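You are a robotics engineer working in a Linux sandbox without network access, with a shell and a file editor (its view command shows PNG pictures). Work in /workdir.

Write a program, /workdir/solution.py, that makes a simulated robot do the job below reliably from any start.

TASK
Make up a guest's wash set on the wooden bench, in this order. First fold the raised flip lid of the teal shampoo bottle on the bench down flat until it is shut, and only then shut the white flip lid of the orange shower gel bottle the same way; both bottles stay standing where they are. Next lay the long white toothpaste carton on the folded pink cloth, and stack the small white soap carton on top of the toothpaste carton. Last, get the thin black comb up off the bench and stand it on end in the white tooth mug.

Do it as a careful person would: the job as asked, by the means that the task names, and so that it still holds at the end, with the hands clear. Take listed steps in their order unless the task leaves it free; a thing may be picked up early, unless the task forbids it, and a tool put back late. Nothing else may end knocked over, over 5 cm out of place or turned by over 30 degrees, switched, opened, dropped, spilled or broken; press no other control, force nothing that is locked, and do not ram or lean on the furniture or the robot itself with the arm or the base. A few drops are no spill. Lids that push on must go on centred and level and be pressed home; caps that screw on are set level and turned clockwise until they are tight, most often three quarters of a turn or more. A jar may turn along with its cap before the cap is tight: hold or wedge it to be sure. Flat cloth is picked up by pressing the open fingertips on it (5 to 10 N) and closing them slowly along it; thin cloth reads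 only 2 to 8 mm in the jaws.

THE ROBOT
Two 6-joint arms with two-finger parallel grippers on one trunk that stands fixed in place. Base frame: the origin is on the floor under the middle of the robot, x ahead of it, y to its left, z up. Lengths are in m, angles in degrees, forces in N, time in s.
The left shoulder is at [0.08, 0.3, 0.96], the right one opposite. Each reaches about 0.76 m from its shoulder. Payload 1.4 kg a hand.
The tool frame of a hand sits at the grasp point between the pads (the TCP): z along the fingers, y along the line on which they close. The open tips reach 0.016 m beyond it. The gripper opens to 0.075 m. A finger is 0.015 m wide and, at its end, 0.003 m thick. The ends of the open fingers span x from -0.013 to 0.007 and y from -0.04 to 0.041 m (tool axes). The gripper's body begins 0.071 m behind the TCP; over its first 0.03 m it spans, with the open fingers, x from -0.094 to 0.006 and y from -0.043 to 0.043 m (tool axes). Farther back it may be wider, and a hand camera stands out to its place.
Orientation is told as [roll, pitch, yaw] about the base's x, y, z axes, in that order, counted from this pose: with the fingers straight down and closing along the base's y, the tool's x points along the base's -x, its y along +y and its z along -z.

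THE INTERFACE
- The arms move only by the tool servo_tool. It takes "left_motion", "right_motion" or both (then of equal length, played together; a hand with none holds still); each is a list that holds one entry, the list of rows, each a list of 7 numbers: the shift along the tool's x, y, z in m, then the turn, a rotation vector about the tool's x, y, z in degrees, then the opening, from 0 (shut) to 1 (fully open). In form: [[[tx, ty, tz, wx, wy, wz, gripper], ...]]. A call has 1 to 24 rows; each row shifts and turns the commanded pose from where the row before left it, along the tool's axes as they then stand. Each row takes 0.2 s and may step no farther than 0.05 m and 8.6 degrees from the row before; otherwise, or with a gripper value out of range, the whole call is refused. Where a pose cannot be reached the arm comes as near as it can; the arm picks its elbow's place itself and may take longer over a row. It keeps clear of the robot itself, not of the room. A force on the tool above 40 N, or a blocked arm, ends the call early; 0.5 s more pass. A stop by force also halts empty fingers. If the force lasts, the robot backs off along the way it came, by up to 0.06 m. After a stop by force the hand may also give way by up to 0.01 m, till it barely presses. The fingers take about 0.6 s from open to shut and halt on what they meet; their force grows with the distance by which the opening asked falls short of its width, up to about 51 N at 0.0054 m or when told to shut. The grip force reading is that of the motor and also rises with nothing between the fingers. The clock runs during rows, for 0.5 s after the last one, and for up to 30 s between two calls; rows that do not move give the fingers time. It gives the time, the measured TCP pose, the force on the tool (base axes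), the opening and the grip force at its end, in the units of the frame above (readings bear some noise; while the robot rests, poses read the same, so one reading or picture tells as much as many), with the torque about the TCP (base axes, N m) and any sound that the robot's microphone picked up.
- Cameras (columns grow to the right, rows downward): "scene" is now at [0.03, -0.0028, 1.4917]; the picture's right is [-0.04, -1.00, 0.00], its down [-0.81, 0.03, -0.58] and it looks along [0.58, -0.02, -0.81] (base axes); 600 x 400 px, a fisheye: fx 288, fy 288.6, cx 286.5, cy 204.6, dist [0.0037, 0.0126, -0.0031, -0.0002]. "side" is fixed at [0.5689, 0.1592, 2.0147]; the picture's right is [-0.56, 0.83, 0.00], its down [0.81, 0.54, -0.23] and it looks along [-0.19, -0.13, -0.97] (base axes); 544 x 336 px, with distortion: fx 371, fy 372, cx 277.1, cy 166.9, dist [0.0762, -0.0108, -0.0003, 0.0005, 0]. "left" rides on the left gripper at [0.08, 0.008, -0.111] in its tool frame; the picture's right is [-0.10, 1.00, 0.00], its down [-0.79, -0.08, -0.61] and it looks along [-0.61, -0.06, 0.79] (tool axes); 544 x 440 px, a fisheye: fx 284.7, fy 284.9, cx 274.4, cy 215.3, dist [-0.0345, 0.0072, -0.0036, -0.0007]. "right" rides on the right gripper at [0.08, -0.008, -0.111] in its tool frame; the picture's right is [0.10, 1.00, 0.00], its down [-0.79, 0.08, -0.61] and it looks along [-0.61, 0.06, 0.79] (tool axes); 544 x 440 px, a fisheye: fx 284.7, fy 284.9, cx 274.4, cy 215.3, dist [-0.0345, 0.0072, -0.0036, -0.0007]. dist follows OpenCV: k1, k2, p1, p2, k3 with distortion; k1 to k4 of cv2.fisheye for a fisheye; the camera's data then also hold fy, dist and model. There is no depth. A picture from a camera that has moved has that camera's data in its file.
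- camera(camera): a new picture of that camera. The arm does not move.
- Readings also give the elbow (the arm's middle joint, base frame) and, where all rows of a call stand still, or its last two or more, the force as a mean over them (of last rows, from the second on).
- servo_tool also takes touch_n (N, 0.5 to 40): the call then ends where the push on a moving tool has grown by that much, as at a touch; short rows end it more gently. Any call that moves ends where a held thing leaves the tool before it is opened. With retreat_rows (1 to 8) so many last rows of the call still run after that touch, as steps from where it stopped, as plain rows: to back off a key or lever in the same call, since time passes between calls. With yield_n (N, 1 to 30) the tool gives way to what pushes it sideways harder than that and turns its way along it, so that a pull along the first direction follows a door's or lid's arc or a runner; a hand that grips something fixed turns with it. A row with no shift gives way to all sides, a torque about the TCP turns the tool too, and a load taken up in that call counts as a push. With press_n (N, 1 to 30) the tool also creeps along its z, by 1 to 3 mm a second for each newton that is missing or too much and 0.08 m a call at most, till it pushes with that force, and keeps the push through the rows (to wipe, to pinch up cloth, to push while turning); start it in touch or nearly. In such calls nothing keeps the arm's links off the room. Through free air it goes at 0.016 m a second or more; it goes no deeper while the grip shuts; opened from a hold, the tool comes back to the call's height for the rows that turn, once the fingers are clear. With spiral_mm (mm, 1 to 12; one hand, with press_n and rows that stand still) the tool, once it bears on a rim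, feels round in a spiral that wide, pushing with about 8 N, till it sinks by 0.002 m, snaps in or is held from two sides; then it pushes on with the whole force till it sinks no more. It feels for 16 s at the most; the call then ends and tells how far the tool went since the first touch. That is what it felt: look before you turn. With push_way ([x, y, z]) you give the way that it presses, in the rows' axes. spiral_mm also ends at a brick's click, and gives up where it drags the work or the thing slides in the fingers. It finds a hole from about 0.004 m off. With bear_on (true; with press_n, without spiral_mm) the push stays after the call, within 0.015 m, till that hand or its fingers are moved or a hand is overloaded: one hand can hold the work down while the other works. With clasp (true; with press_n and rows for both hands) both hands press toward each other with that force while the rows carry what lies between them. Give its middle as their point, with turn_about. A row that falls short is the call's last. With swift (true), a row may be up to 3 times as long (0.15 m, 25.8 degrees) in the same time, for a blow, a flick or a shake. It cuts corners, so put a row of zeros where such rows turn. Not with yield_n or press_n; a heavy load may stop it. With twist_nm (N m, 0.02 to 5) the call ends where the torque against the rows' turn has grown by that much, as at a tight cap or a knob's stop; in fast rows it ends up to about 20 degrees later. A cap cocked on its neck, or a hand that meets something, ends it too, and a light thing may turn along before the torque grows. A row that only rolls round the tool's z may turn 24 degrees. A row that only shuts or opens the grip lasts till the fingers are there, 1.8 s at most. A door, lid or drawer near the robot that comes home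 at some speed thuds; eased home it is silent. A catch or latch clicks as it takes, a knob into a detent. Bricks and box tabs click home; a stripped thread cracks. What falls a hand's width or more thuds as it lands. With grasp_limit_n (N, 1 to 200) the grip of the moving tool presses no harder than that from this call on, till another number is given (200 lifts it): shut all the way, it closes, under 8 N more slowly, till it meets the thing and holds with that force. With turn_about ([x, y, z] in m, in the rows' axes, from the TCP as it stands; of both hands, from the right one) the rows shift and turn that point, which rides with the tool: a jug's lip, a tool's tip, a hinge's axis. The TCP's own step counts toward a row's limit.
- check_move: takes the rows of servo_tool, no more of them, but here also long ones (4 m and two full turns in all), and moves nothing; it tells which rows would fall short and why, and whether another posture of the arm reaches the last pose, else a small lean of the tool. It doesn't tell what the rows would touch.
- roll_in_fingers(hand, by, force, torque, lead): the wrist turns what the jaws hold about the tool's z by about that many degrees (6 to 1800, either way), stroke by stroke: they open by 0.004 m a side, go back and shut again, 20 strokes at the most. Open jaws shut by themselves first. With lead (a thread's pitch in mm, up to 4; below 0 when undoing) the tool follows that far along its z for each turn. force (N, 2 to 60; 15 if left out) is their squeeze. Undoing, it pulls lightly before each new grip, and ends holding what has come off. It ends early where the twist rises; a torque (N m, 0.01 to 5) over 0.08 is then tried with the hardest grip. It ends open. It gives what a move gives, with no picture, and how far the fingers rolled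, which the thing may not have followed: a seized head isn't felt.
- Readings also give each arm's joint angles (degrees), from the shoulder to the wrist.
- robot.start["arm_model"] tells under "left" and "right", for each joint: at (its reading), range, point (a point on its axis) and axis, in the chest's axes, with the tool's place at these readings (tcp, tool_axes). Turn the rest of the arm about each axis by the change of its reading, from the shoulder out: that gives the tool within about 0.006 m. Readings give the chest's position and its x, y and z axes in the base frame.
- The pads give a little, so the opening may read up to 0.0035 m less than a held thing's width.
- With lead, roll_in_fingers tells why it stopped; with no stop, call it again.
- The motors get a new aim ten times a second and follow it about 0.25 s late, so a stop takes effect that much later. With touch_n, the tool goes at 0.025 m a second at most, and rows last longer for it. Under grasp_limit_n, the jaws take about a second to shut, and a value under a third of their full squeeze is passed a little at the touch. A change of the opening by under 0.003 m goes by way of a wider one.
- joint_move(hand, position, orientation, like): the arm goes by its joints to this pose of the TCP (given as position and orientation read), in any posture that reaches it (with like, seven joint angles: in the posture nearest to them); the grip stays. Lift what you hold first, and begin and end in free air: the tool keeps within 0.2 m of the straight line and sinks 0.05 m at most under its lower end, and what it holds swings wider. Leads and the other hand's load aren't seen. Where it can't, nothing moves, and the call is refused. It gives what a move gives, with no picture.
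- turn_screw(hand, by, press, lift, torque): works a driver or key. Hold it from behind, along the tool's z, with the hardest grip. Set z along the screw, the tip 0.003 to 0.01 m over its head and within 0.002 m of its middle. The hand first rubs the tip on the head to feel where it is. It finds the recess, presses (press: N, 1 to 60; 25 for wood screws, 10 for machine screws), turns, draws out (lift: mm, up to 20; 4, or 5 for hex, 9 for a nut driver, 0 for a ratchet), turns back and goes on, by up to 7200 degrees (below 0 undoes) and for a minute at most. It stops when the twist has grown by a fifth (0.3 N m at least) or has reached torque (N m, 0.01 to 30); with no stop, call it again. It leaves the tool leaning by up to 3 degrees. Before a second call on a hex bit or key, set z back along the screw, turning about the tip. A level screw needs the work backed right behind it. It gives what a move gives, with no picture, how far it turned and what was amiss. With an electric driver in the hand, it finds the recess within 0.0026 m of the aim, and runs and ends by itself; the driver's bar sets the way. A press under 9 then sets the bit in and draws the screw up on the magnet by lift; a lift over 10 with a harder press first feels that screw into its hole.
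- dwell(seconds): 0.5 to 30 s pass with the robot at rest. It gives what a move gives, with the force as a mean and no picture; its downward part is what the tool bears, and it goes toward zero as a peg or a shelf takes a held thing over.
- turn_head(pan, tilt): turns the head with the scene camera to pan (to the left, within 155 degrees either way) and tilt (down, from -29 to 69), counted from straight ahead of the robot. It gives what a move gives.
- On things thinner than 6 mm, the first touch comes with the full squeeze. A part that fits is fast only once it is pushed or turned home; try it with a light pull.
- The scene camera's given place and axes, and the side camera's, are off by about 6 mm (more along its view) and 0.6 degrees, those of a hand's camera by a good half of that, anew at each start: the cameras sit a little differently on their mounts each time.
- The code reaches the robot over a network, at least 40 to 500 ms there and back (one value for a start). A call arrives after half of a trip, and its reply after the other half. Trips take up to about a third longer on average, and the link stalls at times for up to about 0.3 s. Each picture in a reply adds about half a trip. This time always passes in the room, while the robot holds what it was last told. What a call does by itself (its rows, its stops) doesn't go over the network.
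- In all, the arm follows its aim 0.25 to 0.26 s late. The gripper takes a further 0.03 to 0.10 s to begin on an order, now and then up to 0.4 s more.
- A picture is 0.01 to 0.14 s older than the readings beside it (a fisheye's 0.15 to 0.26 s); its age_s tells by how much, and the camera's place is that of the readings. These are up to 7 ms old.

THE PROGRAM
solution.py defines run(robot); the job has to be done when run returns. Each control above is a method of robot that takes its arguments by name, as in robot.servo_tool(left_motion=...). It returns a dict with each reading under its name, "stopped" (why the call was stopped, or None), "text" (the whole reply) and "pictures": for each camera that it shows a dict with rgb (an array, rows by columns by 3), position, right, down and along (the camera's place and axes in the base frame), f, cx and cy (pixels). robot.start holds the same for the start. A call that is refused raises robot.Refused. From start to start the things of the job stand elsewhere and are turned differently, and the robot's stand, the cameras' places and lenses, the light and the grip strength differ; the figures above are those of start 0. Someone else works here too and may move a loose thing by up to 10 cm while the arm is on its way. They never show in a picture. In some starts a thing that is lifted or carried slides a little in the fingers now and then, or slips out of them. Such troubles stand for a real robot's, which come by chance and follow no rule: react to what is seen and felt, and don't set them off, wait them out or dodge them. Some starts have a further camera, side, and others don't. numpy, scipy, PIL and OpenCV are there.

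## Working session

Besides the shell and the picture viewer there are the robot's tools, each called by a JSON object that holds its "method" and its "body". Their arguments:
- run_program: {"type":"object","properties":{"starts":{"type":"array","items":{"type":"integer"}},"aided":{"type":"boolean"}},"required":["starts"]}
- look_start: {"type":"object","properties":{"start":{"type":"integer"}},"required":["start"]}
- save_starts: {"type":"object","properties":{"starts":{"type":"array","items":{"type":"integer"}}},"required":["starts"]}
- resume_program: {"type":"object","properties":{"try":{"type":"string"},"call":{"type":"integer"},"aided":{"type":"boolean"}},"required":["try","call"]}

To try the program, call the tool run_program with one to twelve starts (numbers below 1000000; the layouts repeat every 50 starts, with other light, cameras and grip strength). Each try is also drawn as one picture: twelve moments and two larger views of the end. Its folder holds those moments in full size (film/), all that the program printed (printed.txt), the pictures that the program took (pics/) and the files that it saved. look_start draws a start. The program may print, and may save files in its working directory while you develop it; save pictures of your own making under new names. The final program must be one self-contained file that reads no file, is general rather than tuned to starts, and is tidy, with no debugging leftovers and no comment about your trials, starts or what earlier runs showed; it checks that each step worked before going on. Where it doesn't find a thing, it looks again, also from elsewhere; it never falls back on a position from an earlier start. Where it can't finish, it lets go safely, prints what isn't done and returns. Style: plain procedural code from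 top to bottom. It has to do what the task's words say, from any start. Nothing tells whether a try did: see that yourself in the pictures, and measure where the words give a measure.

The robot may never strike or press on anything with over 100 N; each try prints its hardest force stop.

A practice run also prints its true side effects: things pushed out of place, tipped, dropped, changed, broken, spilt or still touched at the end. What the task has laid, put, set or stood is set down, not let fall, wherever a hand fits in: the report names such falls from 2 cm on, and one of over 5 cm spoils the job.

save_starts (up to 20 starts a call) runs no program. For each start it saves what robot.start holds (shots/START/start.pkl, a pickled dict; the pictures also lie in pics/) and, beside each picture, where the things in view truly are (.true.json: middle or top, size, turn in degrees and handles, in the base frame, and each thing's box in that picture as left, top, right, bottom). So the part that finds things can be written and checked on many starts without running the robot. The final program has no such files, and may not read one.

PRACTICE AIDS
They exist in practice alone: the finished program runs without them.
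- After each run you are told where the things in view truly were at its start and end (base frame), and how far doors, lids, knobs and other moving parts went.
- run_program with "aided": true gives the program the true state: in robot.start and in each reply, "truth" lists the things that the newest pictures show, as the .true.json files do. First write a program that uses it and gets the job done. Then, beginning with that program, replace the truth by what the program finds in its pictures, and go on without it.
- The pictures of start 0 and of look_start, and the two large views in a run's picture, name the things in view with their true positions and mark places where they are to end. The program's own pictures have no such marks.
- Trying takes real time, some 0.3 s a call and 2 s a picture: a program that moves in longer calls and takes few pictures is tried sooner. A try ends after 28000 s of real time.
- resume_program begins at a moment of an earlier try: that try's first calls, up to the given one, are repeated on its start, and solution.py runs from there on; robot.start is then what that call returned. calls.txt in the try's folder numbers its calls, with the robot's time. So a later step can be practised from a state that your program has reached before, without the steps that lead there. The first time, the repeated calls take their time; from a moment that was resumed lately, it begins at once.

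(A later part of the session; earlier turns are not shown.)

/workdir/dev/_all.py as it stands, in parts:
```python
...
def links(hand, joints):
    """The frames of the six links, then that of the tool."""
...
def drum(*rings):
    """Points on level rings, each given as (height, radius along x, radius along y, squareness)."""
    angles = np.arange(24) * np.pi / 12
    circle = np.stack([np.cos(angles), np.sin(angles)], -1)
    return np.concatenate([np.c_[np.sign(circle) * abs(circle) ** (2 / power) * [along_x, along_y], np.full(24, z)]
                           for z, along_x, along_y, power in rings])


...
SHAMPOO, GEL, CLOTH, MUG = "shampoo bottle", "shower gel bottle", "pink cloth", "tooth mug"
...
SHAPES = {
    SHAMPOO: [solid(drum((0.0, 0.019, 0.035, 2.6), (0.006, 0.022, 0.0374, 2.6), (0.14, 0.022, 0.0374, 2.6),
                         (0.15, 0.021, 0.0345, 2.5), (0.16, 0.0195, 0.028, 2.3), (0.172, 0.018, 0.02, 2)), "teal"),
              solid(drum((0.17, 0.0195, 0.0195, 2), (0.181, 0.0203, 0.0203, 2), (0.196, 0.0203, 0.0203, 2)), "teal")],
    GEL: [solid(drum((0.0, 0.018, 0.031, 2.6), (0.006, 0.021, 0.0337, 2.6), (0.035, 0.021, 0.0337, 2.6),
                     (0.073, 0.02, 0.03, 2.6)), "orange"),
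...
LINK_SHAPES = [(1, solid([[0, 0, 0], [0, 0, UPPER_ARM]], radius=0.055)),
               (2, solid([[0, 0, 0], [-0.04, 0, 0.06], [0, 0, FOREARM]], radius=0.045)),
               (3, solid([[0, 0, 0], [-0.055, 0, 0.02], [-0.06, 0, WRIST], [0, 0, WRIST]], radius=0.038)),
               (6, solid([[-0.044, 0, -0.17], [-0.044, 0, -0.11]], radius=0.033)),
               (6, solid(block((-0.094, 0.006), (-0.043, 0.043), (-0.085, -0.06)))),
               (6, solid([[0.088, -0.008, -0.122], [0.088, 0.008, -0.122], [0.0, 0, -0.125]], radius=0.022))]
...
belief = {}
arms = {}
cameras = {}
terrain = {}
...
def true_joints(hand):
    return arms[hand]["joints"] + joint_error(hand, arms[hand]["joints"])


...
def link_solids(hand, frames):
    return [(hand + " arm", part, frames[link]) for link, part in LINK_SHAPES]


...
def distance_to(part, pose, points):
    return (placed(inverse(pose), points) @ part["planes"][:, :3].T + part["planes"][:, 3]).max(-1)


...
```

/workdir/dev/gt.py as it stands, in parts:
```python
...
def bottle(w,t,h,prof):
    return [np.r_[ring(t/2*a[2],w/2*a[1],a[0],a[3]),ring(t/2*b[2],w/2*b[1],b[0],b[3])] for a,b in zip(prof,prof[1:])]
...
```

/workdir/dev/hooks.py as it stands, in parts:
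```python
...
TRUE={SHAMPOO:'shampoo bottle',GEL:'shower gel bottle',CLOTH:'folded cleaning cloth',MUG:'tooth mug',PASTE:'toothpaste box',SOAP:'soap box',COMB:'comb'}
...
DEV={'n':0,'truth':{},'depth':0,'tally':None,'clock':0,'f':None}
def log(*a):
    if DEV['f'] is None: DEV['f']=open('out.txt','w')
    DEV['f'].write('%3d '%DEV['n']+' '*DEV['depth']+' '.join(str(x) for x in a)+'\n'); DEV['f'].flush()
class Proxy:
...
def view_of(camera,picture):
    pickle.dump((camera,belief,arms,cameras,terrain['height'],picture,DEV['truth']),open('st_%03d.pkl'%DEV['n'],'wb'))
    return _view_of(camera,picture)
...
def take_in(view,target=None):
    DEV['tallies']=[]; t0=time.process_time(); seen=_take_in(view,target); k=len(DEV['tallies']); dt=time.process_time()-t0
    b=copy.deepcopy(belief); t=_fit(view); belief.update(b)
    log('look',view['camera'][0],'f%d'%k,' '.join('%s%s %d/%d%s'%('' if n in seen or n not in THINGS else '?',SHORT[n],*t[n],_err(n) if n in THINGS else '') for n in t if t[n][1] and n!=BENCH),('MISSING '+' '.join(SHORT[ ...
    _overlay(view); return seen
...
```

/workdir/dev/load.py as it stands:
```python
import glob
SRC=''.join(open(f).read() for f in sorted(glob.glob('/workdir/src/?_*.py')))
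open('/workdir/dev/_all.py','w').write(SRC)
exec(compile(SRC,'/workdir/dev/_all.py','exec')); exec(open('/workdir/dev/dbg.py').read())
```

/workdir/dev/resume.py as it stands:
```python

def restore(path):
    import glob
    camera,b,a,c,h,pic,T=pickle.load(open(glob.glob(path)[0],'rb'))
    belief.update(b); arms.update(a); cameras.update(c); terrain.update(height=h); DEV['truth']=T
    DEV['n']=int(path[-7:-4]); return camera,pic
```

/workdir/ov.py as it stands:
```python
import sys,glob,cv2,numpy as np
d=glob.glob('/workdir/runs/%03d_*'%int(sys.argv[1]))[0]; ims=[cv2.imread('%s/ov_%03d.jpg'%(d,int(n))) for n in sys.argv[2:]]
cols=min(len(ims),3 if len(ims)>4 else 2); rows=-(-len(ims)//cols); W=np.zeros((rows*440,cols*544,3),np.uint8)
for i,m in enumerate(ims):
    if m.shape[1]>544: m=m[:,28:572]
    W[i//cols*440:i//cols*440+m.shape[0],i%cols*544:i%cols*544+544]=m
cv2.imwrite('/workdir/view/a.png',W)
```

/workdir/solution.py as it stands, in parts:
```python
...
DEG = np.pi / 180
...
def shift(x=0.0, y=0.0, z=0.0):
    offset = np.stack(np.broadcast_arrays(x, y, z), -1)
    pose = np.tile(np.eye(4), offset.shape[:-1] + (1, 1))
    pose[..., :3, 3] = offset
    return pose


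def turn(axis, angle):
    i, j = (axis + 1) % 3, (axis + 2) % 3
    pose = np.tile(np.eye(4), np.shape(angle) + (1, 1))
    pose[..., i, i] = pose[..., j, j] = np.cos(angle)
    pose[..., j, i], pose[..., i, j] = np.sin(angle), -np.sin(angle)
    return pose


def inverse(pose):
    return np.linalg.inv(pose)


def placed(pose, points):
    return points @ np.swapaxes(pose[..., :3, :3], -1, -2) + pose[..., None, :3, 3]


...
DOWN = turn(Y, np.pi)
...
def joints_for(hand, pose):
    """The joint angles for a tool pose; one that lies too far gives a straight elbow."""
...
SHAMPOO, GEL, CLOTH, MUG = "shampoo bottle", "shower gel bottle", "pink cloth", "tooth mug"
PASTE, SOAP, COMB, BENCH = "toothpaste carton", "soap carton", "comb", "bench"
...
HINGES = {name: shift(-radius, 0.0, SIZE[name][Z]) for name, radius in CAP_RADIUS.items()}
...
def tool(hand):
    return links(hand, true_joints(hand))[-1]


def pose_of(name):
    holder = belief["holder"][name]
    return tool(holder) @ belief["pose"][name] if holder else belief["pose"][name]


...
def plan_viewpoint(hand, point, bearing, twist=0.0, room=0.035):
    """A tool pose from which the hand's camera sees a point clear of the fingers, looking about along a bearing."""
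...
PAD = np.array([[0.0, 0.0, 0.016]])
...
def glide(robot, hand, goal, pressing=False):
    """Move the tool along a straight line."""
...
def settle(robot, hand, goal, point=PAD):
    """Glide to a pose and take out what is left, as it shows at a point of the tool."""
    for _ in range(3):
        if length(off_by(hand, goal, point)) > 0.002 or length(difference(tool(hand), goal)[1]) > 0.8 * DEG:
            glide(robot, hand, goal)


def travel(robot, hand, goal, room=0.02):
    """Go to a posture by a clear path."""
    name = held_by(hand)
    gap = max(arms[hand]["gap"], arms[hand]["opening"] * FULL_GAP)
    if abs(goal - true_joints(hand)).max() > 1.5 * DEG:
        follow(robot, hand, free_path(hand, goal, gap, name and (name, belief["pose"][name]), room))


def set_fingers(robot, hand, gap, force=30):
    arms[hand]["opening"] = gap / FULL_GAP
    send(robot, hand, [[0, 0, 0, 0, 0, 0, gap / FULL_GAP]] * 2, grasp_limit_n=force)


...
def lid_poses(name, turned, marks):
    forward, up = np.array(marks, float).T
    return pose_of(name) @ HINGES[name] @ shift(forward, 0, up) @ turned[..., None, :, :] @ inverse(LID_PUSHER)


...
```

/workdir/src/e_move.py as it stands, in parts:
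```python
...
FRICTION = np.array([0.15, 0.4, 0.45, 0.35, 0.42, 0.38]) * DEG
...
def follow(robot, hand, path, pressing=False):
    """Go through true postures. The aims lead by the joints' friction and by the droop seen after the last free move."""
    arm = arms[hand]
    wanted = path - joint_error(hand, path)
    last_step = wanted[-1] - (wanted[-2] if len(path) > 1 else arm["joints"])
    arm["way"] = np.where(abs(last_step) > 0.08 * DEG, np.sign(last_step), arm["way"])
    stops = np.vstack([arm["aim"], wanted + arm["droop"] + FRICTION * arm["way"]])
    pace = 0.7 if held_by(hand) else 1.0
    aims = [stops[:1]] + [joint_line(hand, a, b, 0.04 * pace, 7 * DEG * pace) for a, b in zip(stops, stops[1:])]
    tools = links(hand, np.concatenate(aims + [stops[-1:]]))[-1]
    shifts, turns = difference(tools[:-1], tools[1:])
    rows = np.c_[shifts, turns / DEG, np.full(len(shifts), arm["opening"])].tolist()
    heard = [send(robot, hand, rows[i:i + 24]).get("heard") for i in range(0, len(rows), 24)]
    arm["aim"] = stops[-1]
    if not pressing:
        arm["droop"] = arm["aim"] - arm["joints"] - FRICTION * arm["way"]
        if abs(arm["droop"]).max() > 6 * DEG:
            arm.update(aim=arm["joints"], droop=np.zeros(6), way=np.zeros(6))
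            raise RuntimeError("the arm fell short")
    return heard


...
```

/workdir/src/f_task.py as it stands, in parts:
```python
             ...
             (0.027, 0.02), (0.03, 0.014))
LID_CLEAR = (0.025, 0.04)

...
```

View /workdir/view/a.png

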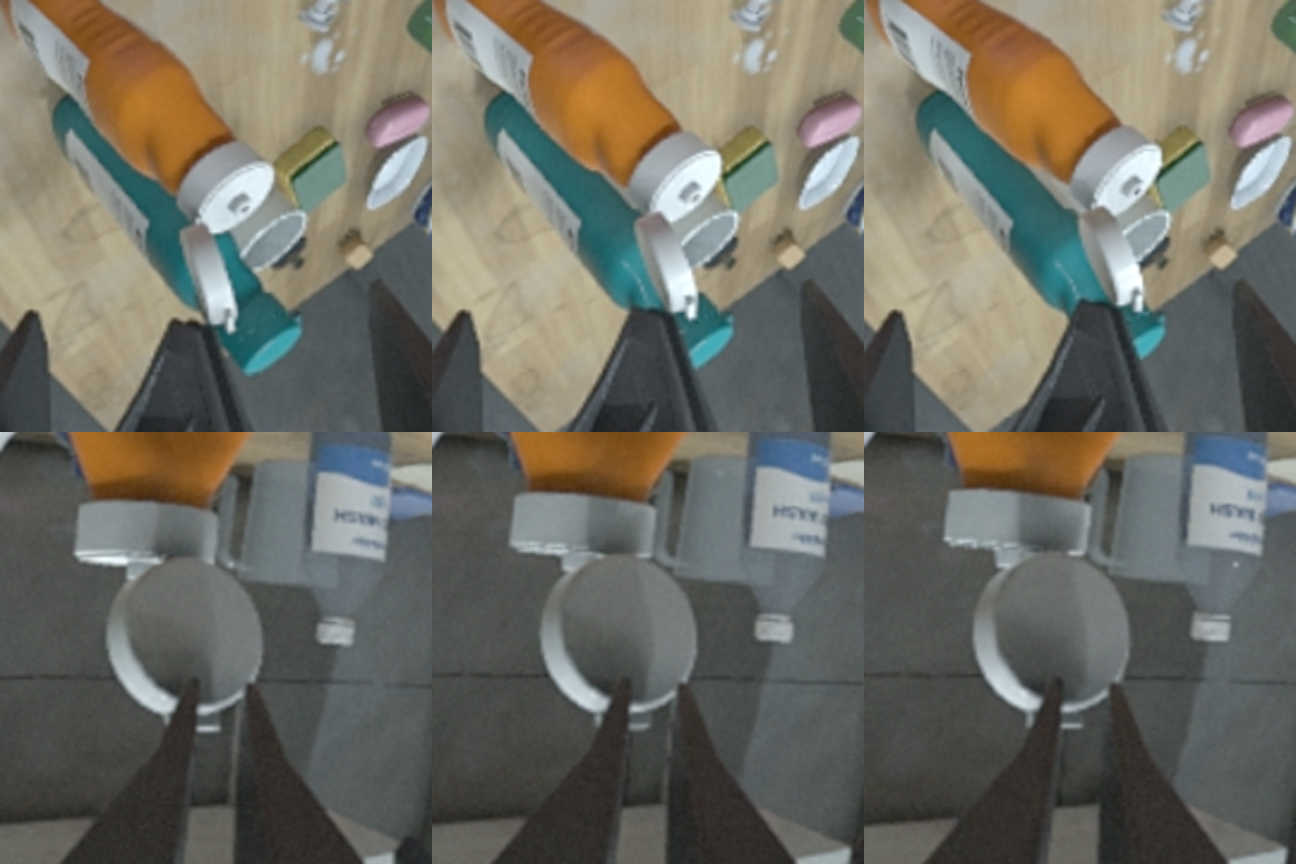

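```bash
cd /workdir; cat > dev/x1.py <<'E'
LID_PUSHER=shift(0,0,.016)
def lidlog(robot,hand,name,tag):
    r=robot.camera(camera=hand); T=DEV['truth']; L=T.get(TRUE[name]+' flip lid',{}); B=T.get(TRUE[name],{})
    p=placed(inverse(pose_of(name)@HINGES[name])@tool(hand),PAD)*1000
    log(tag,'tip',p[0],'lid',L.get('now'),'pivot',np.array(L.get('pivot',[0,0,0]))*1000,'tilt',B.get('tilt'))
def run(robot):
    robot=Proxy(robot); cam,pic=restore('/workdir/runs/011_start2/st_042.pkl'); take_in(view_of(cam,pic),GEL)
    name=GEL; hand='right'; turned=turn(Z,30*DEG)@turn(Y,-65*DEG)@DOWN
    M=np.array([(-.034,.002),(-.020,.016),(-.016,.021),(-.011,.026),(-.003,.028),(.005,.028),(.013,.028),(.023,.025),(.031,.014)])+[0,DZ]
    settle(robot,hand,lid_poses(name,turned,M[:1])[0])
    for m in M[1:]:
        glide(robot,hand,lid_poses(name,turned,[m])[0],True); lidlog(robot,hand,name,m*1000)
E
(cat src/?_*.py dev/hooks.py dev/resume.py dev/x1.py; echo "DZ=-0.006") > solution.py
```

```text
(no output)
```

{"method": "resume_program", "body": {"try": "runs/011_start2", "call": 42, "aided": true}}

```text
start 2: the program ran to its end; ended at 105 s after 18 calls; force stops 0; side effects: none; picture: runs/013_start2/film.png
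truly, at the start (base frame, m): shampoo bottle flip lid middle [0.578, -0.15, 1.064], turned to 110.0 degrees (shut 0.0, open 150.0); shower gel bottle flip lid middle [0.58, -0.03, 1.044], turned to 110.0 degrees (shut 0.0, open 150.0); toothpaste box middle [0.607, 0.358, 0.869], turned 179.0 degrees; folded cleaning cloth middle [0.65, 0.17, 0.86], turned 90.0 degrees; soap box middle [0.515, 0.15, 0.867], turned 90.0 degrees; comb middle [0.525, -0.057, 0.852], turned -98.0 degrees; tooth mug middle [0.697, -0.282, 0.9], turned -94.0 degrees; shampoo bottle middle [0.61, -0.15, 0.947], turned 90.0 degrees; shower gel bottle middle [0.61, -0.03, 0.938], turned 90.0 degrees; sponge middle [0.82, -0.39, 0.866]; soap pump head middle [0.81, -0.16, 0.864], slid to -0.0 (shut 0.0, open 0.012); cleaning cupboard drawer middle [0.781, 0.44, 0.729], slid to 0.0 (shut 0.0, open 0.575)
truly, at the end (base frame, m): shampoo bottle flip lid middle [0.61, -0.15, 1.05], turned to -0.0 degrees (shut 0.0, open 150.0); shower gel bottle flip lid middle [0.61, -0.03, 1.03], turned to -0.0 degrees (shut 0.0, open 150.0); toothpaste box middle [0.607, 0.358, 0.869], turned 179.0 degrees; folded cleaning cloth middle [0.65, 0.17, 0.86], turned 90.0 degrees; soap box middle [0.515, 0.15, 0.867], turned 90.0 degrees; comb middle [0.525, -0.057, 0.852], turned -98.0 degrees; tooth mug middle [0.697, -0.282, 0.9], turned -94.0 degrees; shower gel bottle middle [0.61, -0.03, 0.938], turned 90.0 degrees; shampoo bottle middle [0.61, -0.15, 0.947], turned 90.0 degrees; soap bottle middle [0.82, 0.03, 0.906], turned -90.0 degrees; soap pump middle [0.842, -0.091, 0.866], turned -30.0 degrees; soap pump head middle [0.81, -0.16, 0.864], slid to -0.0 (shut 0.0, open 0.012); soap bottle middle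 [0.95, 0.17, 0.906], turned -170.0 degrees; hand towel middle [-0.198, 0.782, 1.02], its own corners [[-0.342, 0.766, 0.868], [-0.057, 0.769, 0.871], [-0.061, 0.801, 0.898], [-0.338, 0.792, 0.9]], 7% lying open; sponge middle [0.82, -0.39, 0.866]
truly, parts that move: shampoo bottle flip lid turns from 0 (shut) to 150 (open) degrees: 110 at the start, -0 to 110 on the way, -0 at the end; shower gel bottle flip lid turns from 0 (shut) to 150 (open) degrees: 110 at the start, -0 to 110 on the way, -0 at the end; soap pump head slides from 0 (shut) to 12 (open) mm: -0 at the start, -0 to -0 on the way, -0 at the end; cleaning cupboard drawer slides from 0 (shut) to 575 (open) mm: 0 at the start, 0 to 0 on the way, 0 at the end
```

```bash
cd /workdir; tail -n +2 runs/013_start2/out.txt | cut -c1-170; (cat src/?_*.py dev/hooks.py dev/resume.py dev/x1.py; echo "DZ=0.006") > solution.py
```

```text
 44 = settle (array([-0.3,  0.5, -1.7]), np.float64(0.3))
 46 [-20.  10.] tip [-18.8   0.2  13. ] lid 104.7 pivot [ 593.  -30. 1027.] tilt 1
 48 [-16.  15.] tip [-14.1  -0.   16. ] lid 102.0 pivot [ 596.  -30. 1028.] tilt 2
 50 [-11.  20.] tip [-8.5 -0.2 22.1] lid 90.1 pivot [ 597.  -30. 1028.] tilt 2
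 52 [-3. 22.] tip [-1.2 -0.6 24.4] lid 59.7 pivot [ 591.  -30. 1027.] tilt 0
 54 [ 5. 22.] tip [ 7.3 -0.7 25.8] lid 48.7 pivot [ 594.  -30. 1027.] tilt 1
 56 [13. 22.] tip [14.4 -0.3 25.2] lid 27.9 pivot [ 590.  -30. 1027.] tilt 0
 58 [23. 19.] tip [24.2 -0.9 21.2] lid 12.3 pivot [ 590.  -30. 1027.] tilt 0
 59 !! servo_tool stopped None heard click
 60 [31.  8.] tip [33.8 -1.3 14.9] lid -0.0 pivot [ 590.  -30. 1027.] tilt 0
```

{"method": "resume_program", "body": {"try": "runs/011_start2", "call": 42, "aided": true}}

```text
start 2: the program ran to its end; ended at 106 s after 19 calls; force stops 0; side effects: shower gel lid is still touched; shower gel lid does not stay where it was left; picture: runs/014_start2/film.png
truly, at the start (base frame, m): shampoo bottle flip lid middle [0.578, -0.15, 1.064], turned to 110.0 degrees (shut 0.0, open 150.0); shower gel bottle flip lid middle [0.58, -0.03, 1.044], turned to 110.0 degrees (shut 0.0, open 150.0); toothpaste box middle [0.607, 0.358, 0.869], turned 179.0 degrees; folded cleaning cloth middle [0.65, 0.17, 0.86], turned 90.0 degrees; soap box middle [0.515, 0.15, 0.867], turned 90.0 degrees; comb middle [0.525, -0.057, 0.852], turned -98.0 degrees; tooth mug middle [0.697, -0.282, 0.9], turned -94.0 degrees; shampoo bottle middle [0.61, -0.15, 0.947], turned 90.0 degrees; shower gel bottle middle [0.61, -0.03, 0.938], turned 90.0 degrees; sponge middle [0.82, -0.39, 0.866]; soap pump head middle [0.81, -0.16, 0.864], slid to -0.0 (shut 0.0, open 0.012); cleaning cupboard drawer middle [0.781, 0.44, 0.729], slid to 0.0 (shut 0.0, open 0.575)
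truly, at the end (base frame, m): shampoo bottle flip lid middle [0.61, -0.15, 1.05], turned to -0.0 degrees (shut 0.0, open 150.0); shower gel bottle flip lid middle [0.606, -0.03, 1.039], turned to 27.8 degrees (shut 0.0, open 150.0); toothpaste box middle [0.607, 0.358, 0.869], turned 179.0 degrees; folded cleaning cloth middle [0.65, 0.17, 0.86], turned 90.0 degrees; soap box middle [0.515, 0.15, 0.867], turned 90.0 degrees; comb middle [0.525, -0.057, 0.852], turned -98.0 degrees; tooth mug middle [0.697, -0.282, 0.9], turned -94.0 degrees; shower gel bottle middle [0.61, -0.03, 0.938], turned 90.0 degrees; shampoo bottle middle [0.61, -0.15, 0.947], turned 90.0 degrees; soap bottle middle [0.82, 0.03, 0.906], turned -90.0 degrees; soap pump middle [0.842, -0.091, 0.866], turned -30.0 degrees; soap pump head middle [0.81, -0.16, 0.864], slid to -0.0 (shut 0.0, open 0.012); hand towel middle [-0.198, 0.782, 1.02], its own corners [[-0.342, 0.766, 0.868], [-0.057, 0.769, 0.871], [-0.061, 0.801, 0.898], [-0.338, 0.792, 0.9]], 7% lying open; soap bottle middle [0.95, 0.17, 0.906], turned -170.0 degrees
truly, parts that move: shampoo bottle flip lid turns from 0 (shut) to 150 (open) degrees: 110 at the start, -0 to 110 on the way, -0 at the end; shower gel bottle flip lid turns from 0 (shut) to 150 (open) degrees: 110 at the start, 27.8 to 110 on the way, 27.8 at the end; soap pump head slides from 0 (shut) to 12 (open) mm: -0 at the start, -0 to -0 on the way, -0 at the end; cleaning cupboard drawer slides from 0 (shut) to 575 (open) mm: 0 at the start, 0 to 0 on the way, 0 at the end
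```

```bash
cd /workdir; tail -n +2 runs/014_start2/out.txt | cut -c1-170
```

```text
 45 = settle (array([ 0.1,  1.2, -1.7]), np.float64(0.8))
 47 [-20.  22.] tip [-20.2   1.   27.2] lid 97.4 pivot [ 590.  -30. 1027.] tilt 0
 49 [-16.  27.] tip [-15.7   0.4  30.9] lid 89.8 pivot [ 590.  -30. 1027.] tilt 0
 51 [-11.  32.] tip [-10.9  -0.3  37.1] lid 85.2 pivot [ 590.  -30. 1027.] tilt 0
 53 [-3. 34.] tip [-2.1  0.4 39.1] lid 73.7 pivot [ 590.  -30. 1027.] tilt 0
 55 [ 5. 34.] tip [ 5.1  0.3 38.9] lid 62.5 pivot [ 590.  -30. 1027.] tilt 0
 57 [13. 34.] tip [13.2  0.1 38.5] lid 50.0 pivot [ 590.  -30. 1027.] tilt 0
 59 [23. 31.] tip [23.1 -0.7 37.4] lid 39.0 pivot [ 590.  -30. 1027.] tilt 0
 61 [31. 20.] tip [32.2  0.3 31.4] lid 27.8 pivot [ 590.  -30. 1027.] tilt 0
```

```bash
cd /workdir; python - <<'E'
s=open('src/f_task.py').read()
old=s[s.index("LID_PUSHER"):s.index("LID_CLEAR =")]
new='''LID_PUSHER = shift(z=0.016)
# Where the fingertips go, as (forward, up) from the hinge. They meet the lid rising and well below its rim:
# a level push at the rim jams the lid and tips the bottle.
LID_LOOK = (-0.06, 0.04)
LID_SWEEP = ((-0.036, 0.004), (-0.028, 0.012), (-0.02, 0.02), (-0.016, 0.025), (-0.011, 0.03), (-0.003, 0.032),
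             (0.005, 0.032), (0.013, 0.031), (0.022, 0.026), (0.027, 0.02), (0.03, 0.014))
'''
s=s.replace(old,new); open('src/f_task.py','w').write(s)
s=open('src/e_move.py').read()
old=s[s.index("    last_step = wanted"):s.index("    pace =")]
new='''    stops = [arm["aim"]]
    for before, posture in zip(np.vstack([arm["joints"], wanted]), wanted):
        arm["way"] = np.where(abs(posture - before) > 0.08 * DEG, np.sign(posture - before), arm["way"])
        stops.append(posture + arm["droop"] + FRICTION * arm["way"])
    stops = np.array(stops)
'''
s=s.replace(old,new); open('src/e_move.py','w').write(s)
E
cat > lg.sh <<'E'
#!/bin/sh
# lg.sh run start from to [things-to-drop]
awk -v a=$3 -v b=$4 '$1+0>=a && $1+0<=b' /workdir/runs/$(printf %03d $1)_start$2/out.txt | grep -v "> find" | sed -E "s/ \??(${5:-fing}) [0-9]+\/[0-9]+(\[[^]]*\])?//g; s/np.float64//g; s/array//g; s/  +/ /g" | cut -c1-200
E
chmod +x lg.sh; ./lg.sh 11 1 75 262 'teal|oran|fing' | grep -v free_path
```

```text
 75 = set_fingers l 0.075 -> 0.0749
 78 look l f7 clot 25/25[6 12 -0 0d] mug 18/37[9 7 0] comb 27/28[6 7 -0 1d] past 28/32[3 12 3 1d] soap 31/57[3 8 -0 1d] 
 81 = settle (([-2.8, -0.9, -0.2]), (0.9))
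 82 look l f8 clot 30/30[6 12 -0 0d] ?mug 14/37[9 7 0] comb 20/20[6 7 -0 1d] past 16/27[3 12 3 1d] ?soap 33/67[3 8 -0 1d] 
 83 = plan_transfer 11.0 left x-30 yaw-0 roll0 lean48 False
 84 = set_fingers l 0.075 -> 0.0749
 86 look l f7 clot 27/27[6 12 -0 0d] ?mug 18/37[9 7 0] comb 26/28[6 7 -0 1d] past 26/29[3 12 3 1d] soap 34/58[3 8 -0 1d] 
 88 = settle (([ 0.1, -0. , 0.5]), (0.2))
 89 look l f7 clot 29/30[6 12 -0 0d] ?mug 14/37[9 7 0] comb 20/21[6 7 -0 1d] past 18/29[3 12 2 1d] ?soap 33/67[3 8 -0 1d] 
 90 = plan_transfer 11.0 left x-30 yaw-0 roll0 lean48 False
 91 = set_fingers l 0.075 -> 0.0749
 93 look l f7 clot 27/27[6 12 -0 0d] ?mug 17/37[9 7 0] comb 25/26[6 7 -0 1d] past 24/29[3 12 2 1d] soap 32/58[3 8 -0 1d] 
 96 = settle (([-1.4, 0.4, -0.8]), (0.5))
 97 look l f6 clot 29/31[5 12 -0 0d] ?mug 14/37[9 7 0] comb 20/21[6 7 -0 1d] past 18/28[3 12 2 1d] ?soap 32/67[3 8 -0 1d] 
 98 = plan_transfer 11.0 left x-30 yaw-0 roll0 lean48 False
 99 = set_fingers l 0.075 -> 0.0749
101 look l f7 clot 27/27[5 12 -0 0d] ?mug 18/37[9 7 0] comb 25/26[6 7 -0 1d] past 23/29[3 12 2 1d] soap 35/58[3 8 -0 1d] 
104 = settle (([ 0.3, -0. , 1. ]), (0.7))
105 look l f9 clot 30/31[5 13 -0 0d] ?mug 14/37[9 7 0] comb 22/22[6 7 -0 1d] past 17/29[3 12 2 1d] soap 37/66[3 8 -0 1d] 
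107 = settle (([ 0.2, 0.4, -1.3]), (0.2))
110 = set_fingers l 0.000 -> 0.0607
113 = settle (([0.5, 0.1, 0.3]), (0.7))
114 look l f2 clot 32/32[5 13 -0 0d] ?mug 0/15[9 7 0] past 13/21[3 12 2 1d] ?soap 27/59[2 10 2 1d] 
114 > set_down left soap
114 TROUBLE can't set the soap carton down as it is held ['lay_carton', 'transfer', 'set_down']
114 # g
114 > clear_hands
115 = set_fingers l 0.000 -> 0.0607
115 > set_down left soap
117 look s f1 clot 15/16[5 13 -1 0d] mug 36/36[9 7 0] comb 32/37[6 7 -0 1d] past 17/18[2 12 2 1d] soap 23/26[2 8 0 1d] 
118 look l f4 clot 36/38[5 13 -1 0d] ?mug 0/18[9 7 0] past 22/38[2 12 2 1d] soap 30/56[3 8 1 1d] 
121 = settle (([-0.1, 0.6, -1.9]), (0.4))
123 = settle (([-1. , 0.7, -1.5]), (0.2))
125 = bear_down (True, ([ 1.7, -1. , 1.6]))
126 = set_fingers l 0.075 -> 0.0749
129 # -> None cpu 1
129 # lay_carton soap carton
130 look s f1 clot 30/31[5 13 -1 0d] mug 35/36[9 7 0] comb 30/37[6 8 -0 1d] past 35/37[3 12 2 1d] soap 35/36[1 8 2 1d] 
130 > pick_up soap
130 = plan_transfer 10.9 left x-30 yaw-0 roll0 lean48 False
131 = set_fingers l 0.075 -> 0.0749
133 look l f8 clot 33/34[4 13 -1 0d] mug 19/37[9 7 0] comb 24/24[5 8 -0 1d] past 39/59[2 12 2 1d] soap 48/56[3 8 -1 1d] 
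136 = settle (([-0.7, -0.4, -1.3]), (0.2))
137 look l f12 clot 37/39[4 13 -1 0d] ?mug 14/37[9 7 0] comb 10/10[5 8 -0 1d] ?past 24/51[2 12 2 1d] soap 50/67[3 9 -0 1d] 
138 = settle (([-0.1, -0.4, -1.2]), (0.1))
141 = set_fingers l 0.000 -> 0.0607
144 = settle (([-1.1, 0.9, -0.9]), (0.4))
145 look l f4 clot 37/39[4 13 -1 0d] ?mug 0/16[9 7 0] past 20/38[2 12 2 1d] soap 29/57[3 8 1 2d] 
145 > set_down left soap
147 look s f1 clot 24/25[4 13 -1 1d] mug 36/36[9 7 0] comb 30/37[5 8 -0 1d] past 26/27[2 12 2 1d] ?soap 7/22[2 8 0 1d] 
148 look l f1 clot 66/67[4 13 -1 1d] past 42/43[2 12 2 1d] ?soap 20/61[2 11 -6 1d] 
151 = settle (([ 0. , -2.4, -0.1]), (0.8))
154 = settle (([ -1.4, 1. , -10.7]), (0.9))
156 = bear_down (True, ([ 0.9, -1. , -0.3]))
157 = set_fingers l 0.075 -> 0.0749
159 look l f1 clot 41/42[4 13 -1 1d] past 11/11[2 12 2 1d] soap 49/49[2 12 1 1d] 
161 look s f2 clot 27/28[4 12 -1 1d] mug 36/36[9 7 0] comb 31/37[5 8 -0 1d] past 26/28[2 12 2 1d] ?soap 14/30[3 12 1 1d] 
163 look l f1 clot 60/64[4 12 -1 0d] comb 22/23[5 8 -1 1d] past 25/25[2 11 2 1d] soap 37/38[3 12 1 1d] 
164 = rests_on (np.True_, 'past', ([ 1. , -5.8, 23. ]))
164 = rests_on (np.True_, 'soap', ([-27.9, 0.2, 37. ]))
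164 # -> True cpu 7
164 # stand_comb comb
165 look s f4 clot 27/28[4 12 -1 0d] mug 36/36[9 7 1] comb 30/37[5 8 -1 1d] past 26/28[2 11 2 1d] ?soap 14/30[3 12 1 1d] 
165 = plan_transfer inf left False False
165 > rake_comb right
166 = set_fingers r 0.010 -> 0.0099
168 look r f4 clot 18/19[4 12 -1 0d] comb 82/89[5 8 -1 1d] past 18/24[2 11 2 1d] ?soap 5/36[2 12 1 1d] MISSING soap
171 = settle (([-1.7, -1.7, -4.6]), (0.5))
172 look r f4 clot 19/19[4 12 -1 0d] comb 107/128[5 8 -1 0d] past 17/22[2 11 2 1d] ?soap 8/26[2 11 2 1d] MISSING soap
173 = settle (([ 0.5, -0.6, 1.8]), (0.3))
174 = bear_down (True, ([2.4, 2. , 0.9]))
178 look s f2 clot 26/28[4 12 -1 0d] mug 34/36[8 7 1] comb 37/37[5 7 -1 1d] past 26/28[2 11 2 1d] ?soap 14/30[2 11 2 1d] MISSING soap
178 = plan_transfer 4.0 right x-50 yaw168 roll0 lean-25 False
179 look s f2 clot 26/28[4 12 -1 0d] mug 36/36[8 7 1] comb 37/37[5 7 -1 1d] past 26/28[2 11 2 1d] ?soap 14/30[2 11 2 0d] MISSING soap
179 > pick_up comb
179 = plan_transfer 4.0 right x-50 yaw168 roll0 lean-25 False
180 = set_fingers r 0.058 -> 0.0578
182 look r f4 comb 68/76[4 7 -0 0d] soap 16/22[165 -626 -58 -53d] 
185 = settle (([-4.8, 0.8, -4. ]), (1.1))
186 look r f4 ?mug 0/7[-13 16 19] comb 84/99[4 7 -1 0d] 
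189 = settle (([-0.2, -0. , -2.7]), (0.4))
191 = bear_down (True, ([-0.1, -1. , 0.5]))
192 = set_fingers r 0.000 -> 0.0389
194 !! servo_tool stopped stopped in row 2 (right hand): the held thing left the tool; the commanded pose is now the measured one heard None
194 TROUBLE stopped in row 2 (right hand): the held thing left the tool; the commanded pose is now the measured one ['stand_comb', 'transfer', 'pick_up', 'settle', 'glide', 'follow', 'send']
194 # g
194 > clear_hands
195 = set_fingers r 0.000 -> 0.0000
196 = set_fingers r 0.058 -> 0.0578
198 # -> None cpu 0
198 # stand_comb comb
199 look s f7 clot 27/31[3 10 -1 0d] mug 17/36[-13 26 18] comb 33/37[2 6 1 1d] past 27/37[1 10 2 1d] soap 19/34[162 -609 -61 -53d] 
199 = plan_transfer 3.0 right x-60 yaw168 roll0 lean-25 False
200 look s f6 clot 26/31[3 10 -1 0d] ?mug 17/36[-12 26 18] comb 34/37[1 7 2 1d] past 27/37[1 10 2 1d] soap 20/34[162 -609 -62 -53d] 
202 look r f3 ?clot 9/9[3 10 -1 0d] ?mug 7/55[-11 25 18] comb 50/51[3 6 -0 1d] ?past 7/13[1 10 2 1d] ?soap 9/25[164 -611 -65 -53d] MISSING mug
205 look s f5 clot 28/31[3 10 -1 0d] mug 18/36[-12 25 18] comb 35/37[3 6 -0 1d] past 29/37[1 10 2 1d] soap 19/34[164 -611 -65 -53d] 
207 look s f6 clot 25/32[3 10 -1 0d] ?mug 13/36[-11 25 18] comb 34/37[3 6 -0 1d] past 29/37[1 10 2 1d] soap 27/34[161 -607 -67 -55d] 
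209 look s f3 clot 27/31[3 10 -1 0d] ?mug 17/36[-12 25 18] comb 34/37[3 6 -0 1d] past 28/37[1 10 3 1d] soap 27/34[162 -607 -67 -54d] 
209 > pick_up comb
209 = plan_transfer 3.1 right x-60 yaw168 roll0 lean-25 False
210 = set_fingers r 0.058 -> 0.0578
212 look r f6 ?mug 4/16[-12 25 18] comb 64/72[3 6 0 1d] ?soap 9/13[163 -608 -68 -53d] 
213 = settle (([-0.2, -1. , 1.4]), (0.6))
214 look r f4 ?mug 1/11[-12 25 18] comb 81/91[2 6 -0 1d] 
215 = settle (([0.4, 1.2, 0.9]), (0.6))
217 = bear_down (True, ([-0.8, -0.5, 0.5]))
218 = set_fingers r 0.000 -> 0.0393
220 = settle (([-0.3, -0.5, -1.6]), (0.4))
221 look r f1 ?mug 1/12[-12 25 18] comb 49/69[2 5 5 -0d] 
221 > set_down right comb
224 look s f3 clot 27/31[3 10 -1 0d] mug 17/34[-12 25 18] comb 21/24[5 5 4] past 28/37[0 9 2 1d] soap 20/24[162 -608 -68 -53d] 
225 look r f2 ?comb 18/69[5 5 1] 
227 look s f3 clot 27/31[3 10 -1 0d] ?mug 17/33[-12 25 18] comb 19/25[6 5 2] past 28/37[0 9 2 1d] soap 23/27[162 -608 -68 -53d] 
228 look r f3 ?clot 0/1[3 10 -1 0d] ?comb 31/69[5 5 5] soap 12/18[162 -602 -65 -49d] 
231 = settle (([-0.4, -1.3, 0.7]), (0.4))
235 TROUBLE the comb caught on the mug ['stand_comb', 'transfer', 'set_down']
235 # g
235 > clear_hands
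236 = set_fingers r 0.000 -> 0.0393
236 > set_down right comb
239 look s f6 clot 26/31[3 10 -1 0d] ?mug 13/36[-13 24 19] ?comb 20/23[3 5 0 2d] past 28/37[0 9 3 1d] soap 22/34[159 -603 -64 -47d] 
240 look r f2 ?mug 6/37[-13 23 19] comb 57/70[5 2 -0 1d] MISSING mug
242 look s f4 clot 26/30[3 10 -1 0d] ?mug 4/36[-8 -0 18] comb 19/23[5 5 1 0d] past 28/37[0 9 3 1d] soap 24/34[159 -604 -64 -47d] MISSING mug
243 look r f1 ?mug 0/50[-8 -0 18] comb 51/70[4 4 -0 1d] MISSING mug
243 TROUBLE can't set the comb down as it is held ['clear_hands', 'set_down']
243 # stand_comb comb
244 look s f4 clot 27/30[3 10 -1 0d] mug 18/36[-13 20 18] comb 19/24[5 5 0 1d] past 28/37[0 9 3 1d] soap 24/34[159 -604 -64 -46d] 
244 = plan_transfer 1.6 right x-60 yaw180 roll0 lean-25 False
245 look s f4 clot 26/30[3 9 -1 0d] ?mug 17/36[-12 20 18] comb 20/25[6 5 0 1d] past 28/37[0 9 3 1d] soap 24/34[159 -604 -64 -47d] 
248 look r f2 ?mug 8/43[-11 22 19] ?comb 27/71[3 3 -2] MISSING mug
251 look s f3 clot 28/31[3 9 -1 0d] mug 19/36[-11 22 19] past 29/37[0 9 3 1d] soap 26/34[159 -605 -64 -47d] 
253 look s f3 clot 24/31[3 9 -1 0d] ?mug 18/36[-12 22 19] past 28/37[0 9 3 1d] soap 28/34[159 -605 -64 -48d] 
255 look s f3 clot 26/30[3 9 -1 0d] mug 21/36[-12 22 19] past 28/37[0 9 3 1d] soap 26/34[159 -605 -64 -48d] 
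255 > pick_up comb
255 = plan_transfer 3.2 right x-60 yaw180 roll0 lean5 False
256 !! servo_tool stopped None heard thud
256 = set_fingers r 0.058 -> 0.0578
258 look r f3 ?comb 0/93[169 226 1036] ?soap 16/24[155 -603 -62 -48d] 
258 TROUBLE the comb isn't where it was ['stand_comb', 'transfer', 'pick_up']
258 # g
258 > clear_hands
259 = set_fingers r 0.000 -> 0.0000
260 = set_fingers r 0.058 -> 0.0578
261 # -> None cpu 0
261 # stand_comb comb
262 look s f3 clot 26/30[3 9 -1 0d] mug 21/36[-12 22 19] past 28/37[0 9 3 1d] soap 24/34[155 -603 -62 -47d] MISSING comb
```

```bash
cd /workdir; ls runs/011_start1/film; sed -n '178,187p' runs/011_start1/calls.txt; ./lg.sh 11 1 179 183 | grep free; python ov.py 11 179 182 186 199 114 148 2>&1; sed -i 's/glob.glob(.\/workdir\/runs\/%03d_\*.%int(sys.argv\[1\]))\[0\]/"\/workdir\/runs\/%03d_start%s"%(int(sys.argv[1]),sys.argv[2])/; s/sys.argv\[2:\]/sys.argv[3:]/' ov.py; python ov.py 11 1 179 182 186 199 114 148
```

```text
00_0s.png
01_73s.png
02_152s.png
03_255s.png
04_390s.png
05_455s.png
06_465s.png
07_508s.png
08_601s.png
09_687s.png
10_696s.png
11_779s.png
178 336.3 s camera
179 339.4 s camera
180 344.0 s servo_tool
181 347.8 s servo_tool
182 348.1 s camera
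183 351.1 s servo_tool
184 352.3 s servo_tool
185 353.6 s servo_tool
186 353.9 s camera
187 356.0 s servo_tool
180 = free_path ('r', 1, ([ -7., 37., 58., 83., -25., 94.]))
[ WARN:0@0.008] global loadsave.cpp:275 findDecoder imread_('/workdir/runs/011_start3/ov_182.jpg'): can't open/read file: check file path/integrity
[ WARN:0@0.008] global loadsave.cpp:275 findDecoder imread_('/workdir/runs/011_start3/ov_186.jpg'): can't open/read file: check file path/integrity
[ WARN:0@0.008] global loadsave.cpp:275 findDecoder imread_('/workdir/runs/011_start3/ov_199.jpg'): can't open/read file: check file path/integrity
[ WARN:0@0.008] global loadsave.cpp:275 findDecoder imread_('/workdir/runs/011_start3/ov_114.jpg'): can't open/read file: check file path/integrity
[ WARN:0@0.008] global loadsave.cpp:275 findDecoder imread_('/workdir/runs/011_start3/ov_148.jpg'): can't open/read file: check file path/integrity
Traceback (most recent call last):
  File "/workdir/ov.py", line 5, in <module>
    if m.shape[1]>544: m=m[:,28:572]
       ^^^^^^^
AttributeError: 'NoneType' object has no attribute 'shape'
```

View /workdir/view/a.png

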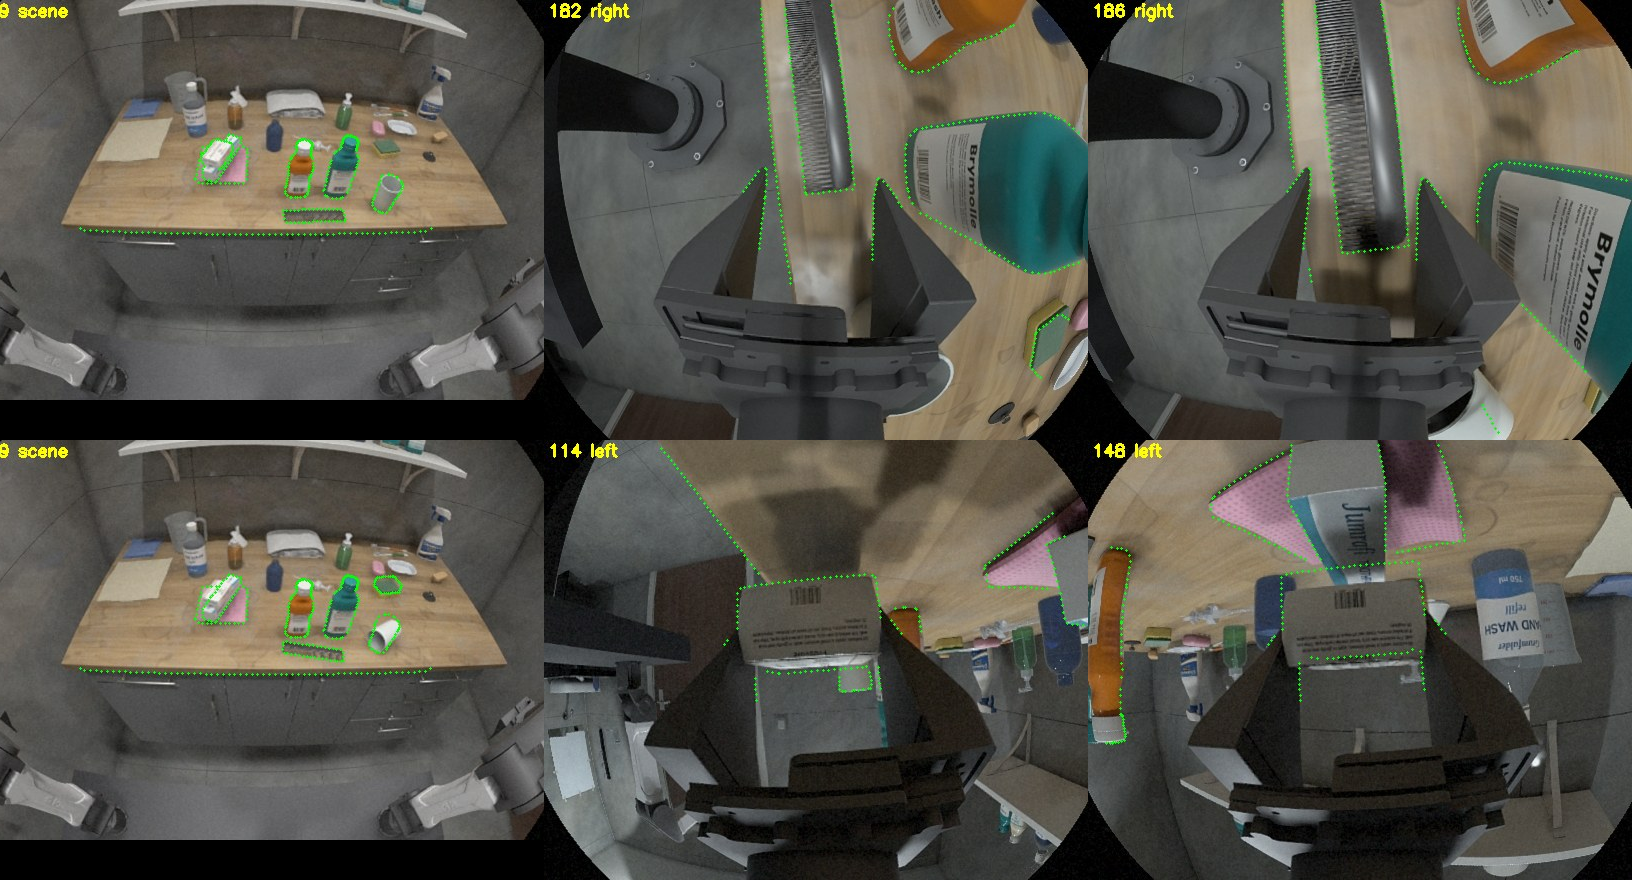

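```bash
cd /workdir; export OPENBLAS_NUM_THREADS=1; cat >> dev/dbg.py <<'E'
def restore(run,s,n):
    camera,b,a,c,h,pic,T=pickle.load(open('/workdir/runs/%03d_start%d/st_%03d.pkl'%(run,s,n),'rb'))
    belief.update(b); arms.update(a); cameras.update(c); terrain.update(height=h); return camera,pic,T
E
cat > dev/u8.py <<'E'
exec(open('/workdir/dev/load.py').read())
for n in (182,186):
    cam,pic,T=restore(11,1,n); view_of(cam,pic); fr=links('right',true_joints('right')); print(n,true_joints('right')/DEG,fr[-1][:3,3]*1000,pose_of(MUG)[:3,3]*1000)
    for (l,part),(_,_,pose) in zip(LINK_SHAPES,link_solids('right',fr)):
        d=distance_to(SHAPES[MUG][0],pose_of(MUG),placed(pose,part['skin']))-part['radius']; print(l,'%.0f'%(d.min()*1000),part['skin'][d.argmin()]*1000)
    rim=placed(pose_of(MUG),drum((.1,.035,.035,2)))
    for l in (3,4,5,6): print('rim in',l,placed(inverse(fr[l]),rim)[::4].round(3).tolist())
E
python dev/u8.py
```

```text
182 [ -7.27  37.13  57.43  82.81 -25.22  93.51] [ 513.44 -246.14  944.73] [ 568.39 -384.52  850.74]
1 233 [  0.   0. 264.]
2 154 [  0.    0.  252.3]
3 88 [ 0.   0.  73.8]
6 41 [ -44.    0. -110.]
6 9 [-94.  43. -60.]
6 85 [   0.    0. -125.]
rim in 3 [[-0.11, -0.016, 0.205], [-0.09, 0.012, 0.204], [-0.055, 0.009, 0.202], [-0.04, -0.022, 0.202], [-0.06, -0.051, 0.203], [-0.095, -0.048, 0.204]]
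rim in 4 [[-0.11, -0.071, 0.112], [-0.09, -0.044, 0.123], [-0.055, -0.046, 0.12], [-0.04, -0.075, 0.106], [-0.06, -0.101, 0.095], [-0.095, -0.099, 0.098]]
rim in 5 [[-0.064, 0.114, 0.112], [-0.039, 0.093, 0.123], [-0.043, 0.058, 0.12], [-0.072, 0.045, 0.106], [-0.097, 0.067, 0.095], [-0.093, 0.101, 0.098]]
rim in 6 [[-0.108, 0.114, -0.055], [-0.083, 0.093, -0.044], [-0.087, 0.058, -0.047], [-0.116, 0.045, -0.061], [-0.141, 0.067, -0.072], [-0.137, 0.101, -0.069]]
186 [ -3.98  42.77  62.96  71.97 -25.19  97.27] [ 522.54 -221.43  879.65] [ 568.3  -384.9   850.72]
1 215 [  0.   0. 264.]
2 89 [  0.    0.  252.3]
3 23 [ 0.   0.  73.8]
6 17 [ -44.    0. -150.]
6 12 [-94.  43. -85.]
6 63 [   0.    0. -125.]
rim in 3 [[-0.101, -0.048, 0.139], [-0.082, -0.019, 0.138], [-0.047, -0.02, 0.137], [-0.031, -0.05, 0.136], [-0.049, -0.08, 0.137], [-0.084, -0.079, 0.138]]
rim in 4 [[-0.101, -0.072, 0.038], [-0.082, -0.044, 0.05], [-0.047, -0.044, 0.049], [-0.031, -0.072, 0.035], [-0.049, -0.099, 0.023], [-0.084, -0.099, 0.025]]
rim in 5 [[-0.058, 0.109, 0.038], [-0.033, 0.087, 0.05], [-0.038, 0.053, 0.049], [-0.067, 0.04, 0.035], [-0.092, 0.061, 0.023], [-0.088, 0.096, 0.025]]
rim in 6 [[-0.102, 0.109, -0.128], [-0.077, 0.087, -0.116], [-0.082, 0.053, -0.118], [-0.111, 0.04, -0.132], [-0.136, 0.061, -0.144], [-0.132, 0.096, -0.142]]
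```

```bash
cd /workdir; cat > dev/x2.py <<'E'
def run(robot):
    robot=Proxy(robot); cam,pic=restore('/workdir/runs/011_start1/st_182.pkl'); take_in(view_of(cam,pic),COMB)
    hand='right'; a=tool(hand); b=links(hand,np.array([-3.98,42.77,62.96,71.97,-25.19,97.27])*DEG)[-1]
    rim=placed(pose_of(MUG),drum((.1,.035,.035,2)))
    for k in range(1,7):
        g=b.copy(); g[:3,3]=a[:3,3]+(b-a)[:3,3]*k/8
        glide(robot,hand,g,True); robot.camera(camera='scene'); m=DEV['truth'].get('tooth mug',{})
        p=placed(inverse(tool(hand)),rim); log(k,p[p[:,1].argmin()]*1000,m.get('centre'),m.get('tilt'))
        if m.get('tilt',0)>2: break
    glide(robot,hand,shift(z=.05)@a)
    P=np.array([.38,-.02,1.12])
    for i,(R,gap) in enumerate([(turn(Z,0)@turn(Y,-60*DEG)@DOWN,.075),(turn(Z,90*DEG)@turn(Y,-40*DEG)@DOWN,.075),(turn(Z,0)@turn(Y,-60*DEG)@DOWN@turn(Z,90*DEG),.075),(turn(Z,0)@turn(Y,-60*DEG)@DOWN@turn(Z,-90*DEG),.02)]):
        g=shift(*P)@R@shift(.044,0,.09); set_fingers(robot,hand,gap)
        try: travel(robot,hand,joints_for(hand,g))
        except RuntimeError as e: log(e); continue
        if i==0: travel(robot,'left',joints_for('left',plan_viewpoint('left',P,-80*DEG,0,.03)))
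        view_of('left',robot.camera(camera='left')['pictures']['left'])
E
cat src/?_*.py dev/hooks.py dev/resume.py dev/x2.py > solution.py
```

```text
(no output)
```

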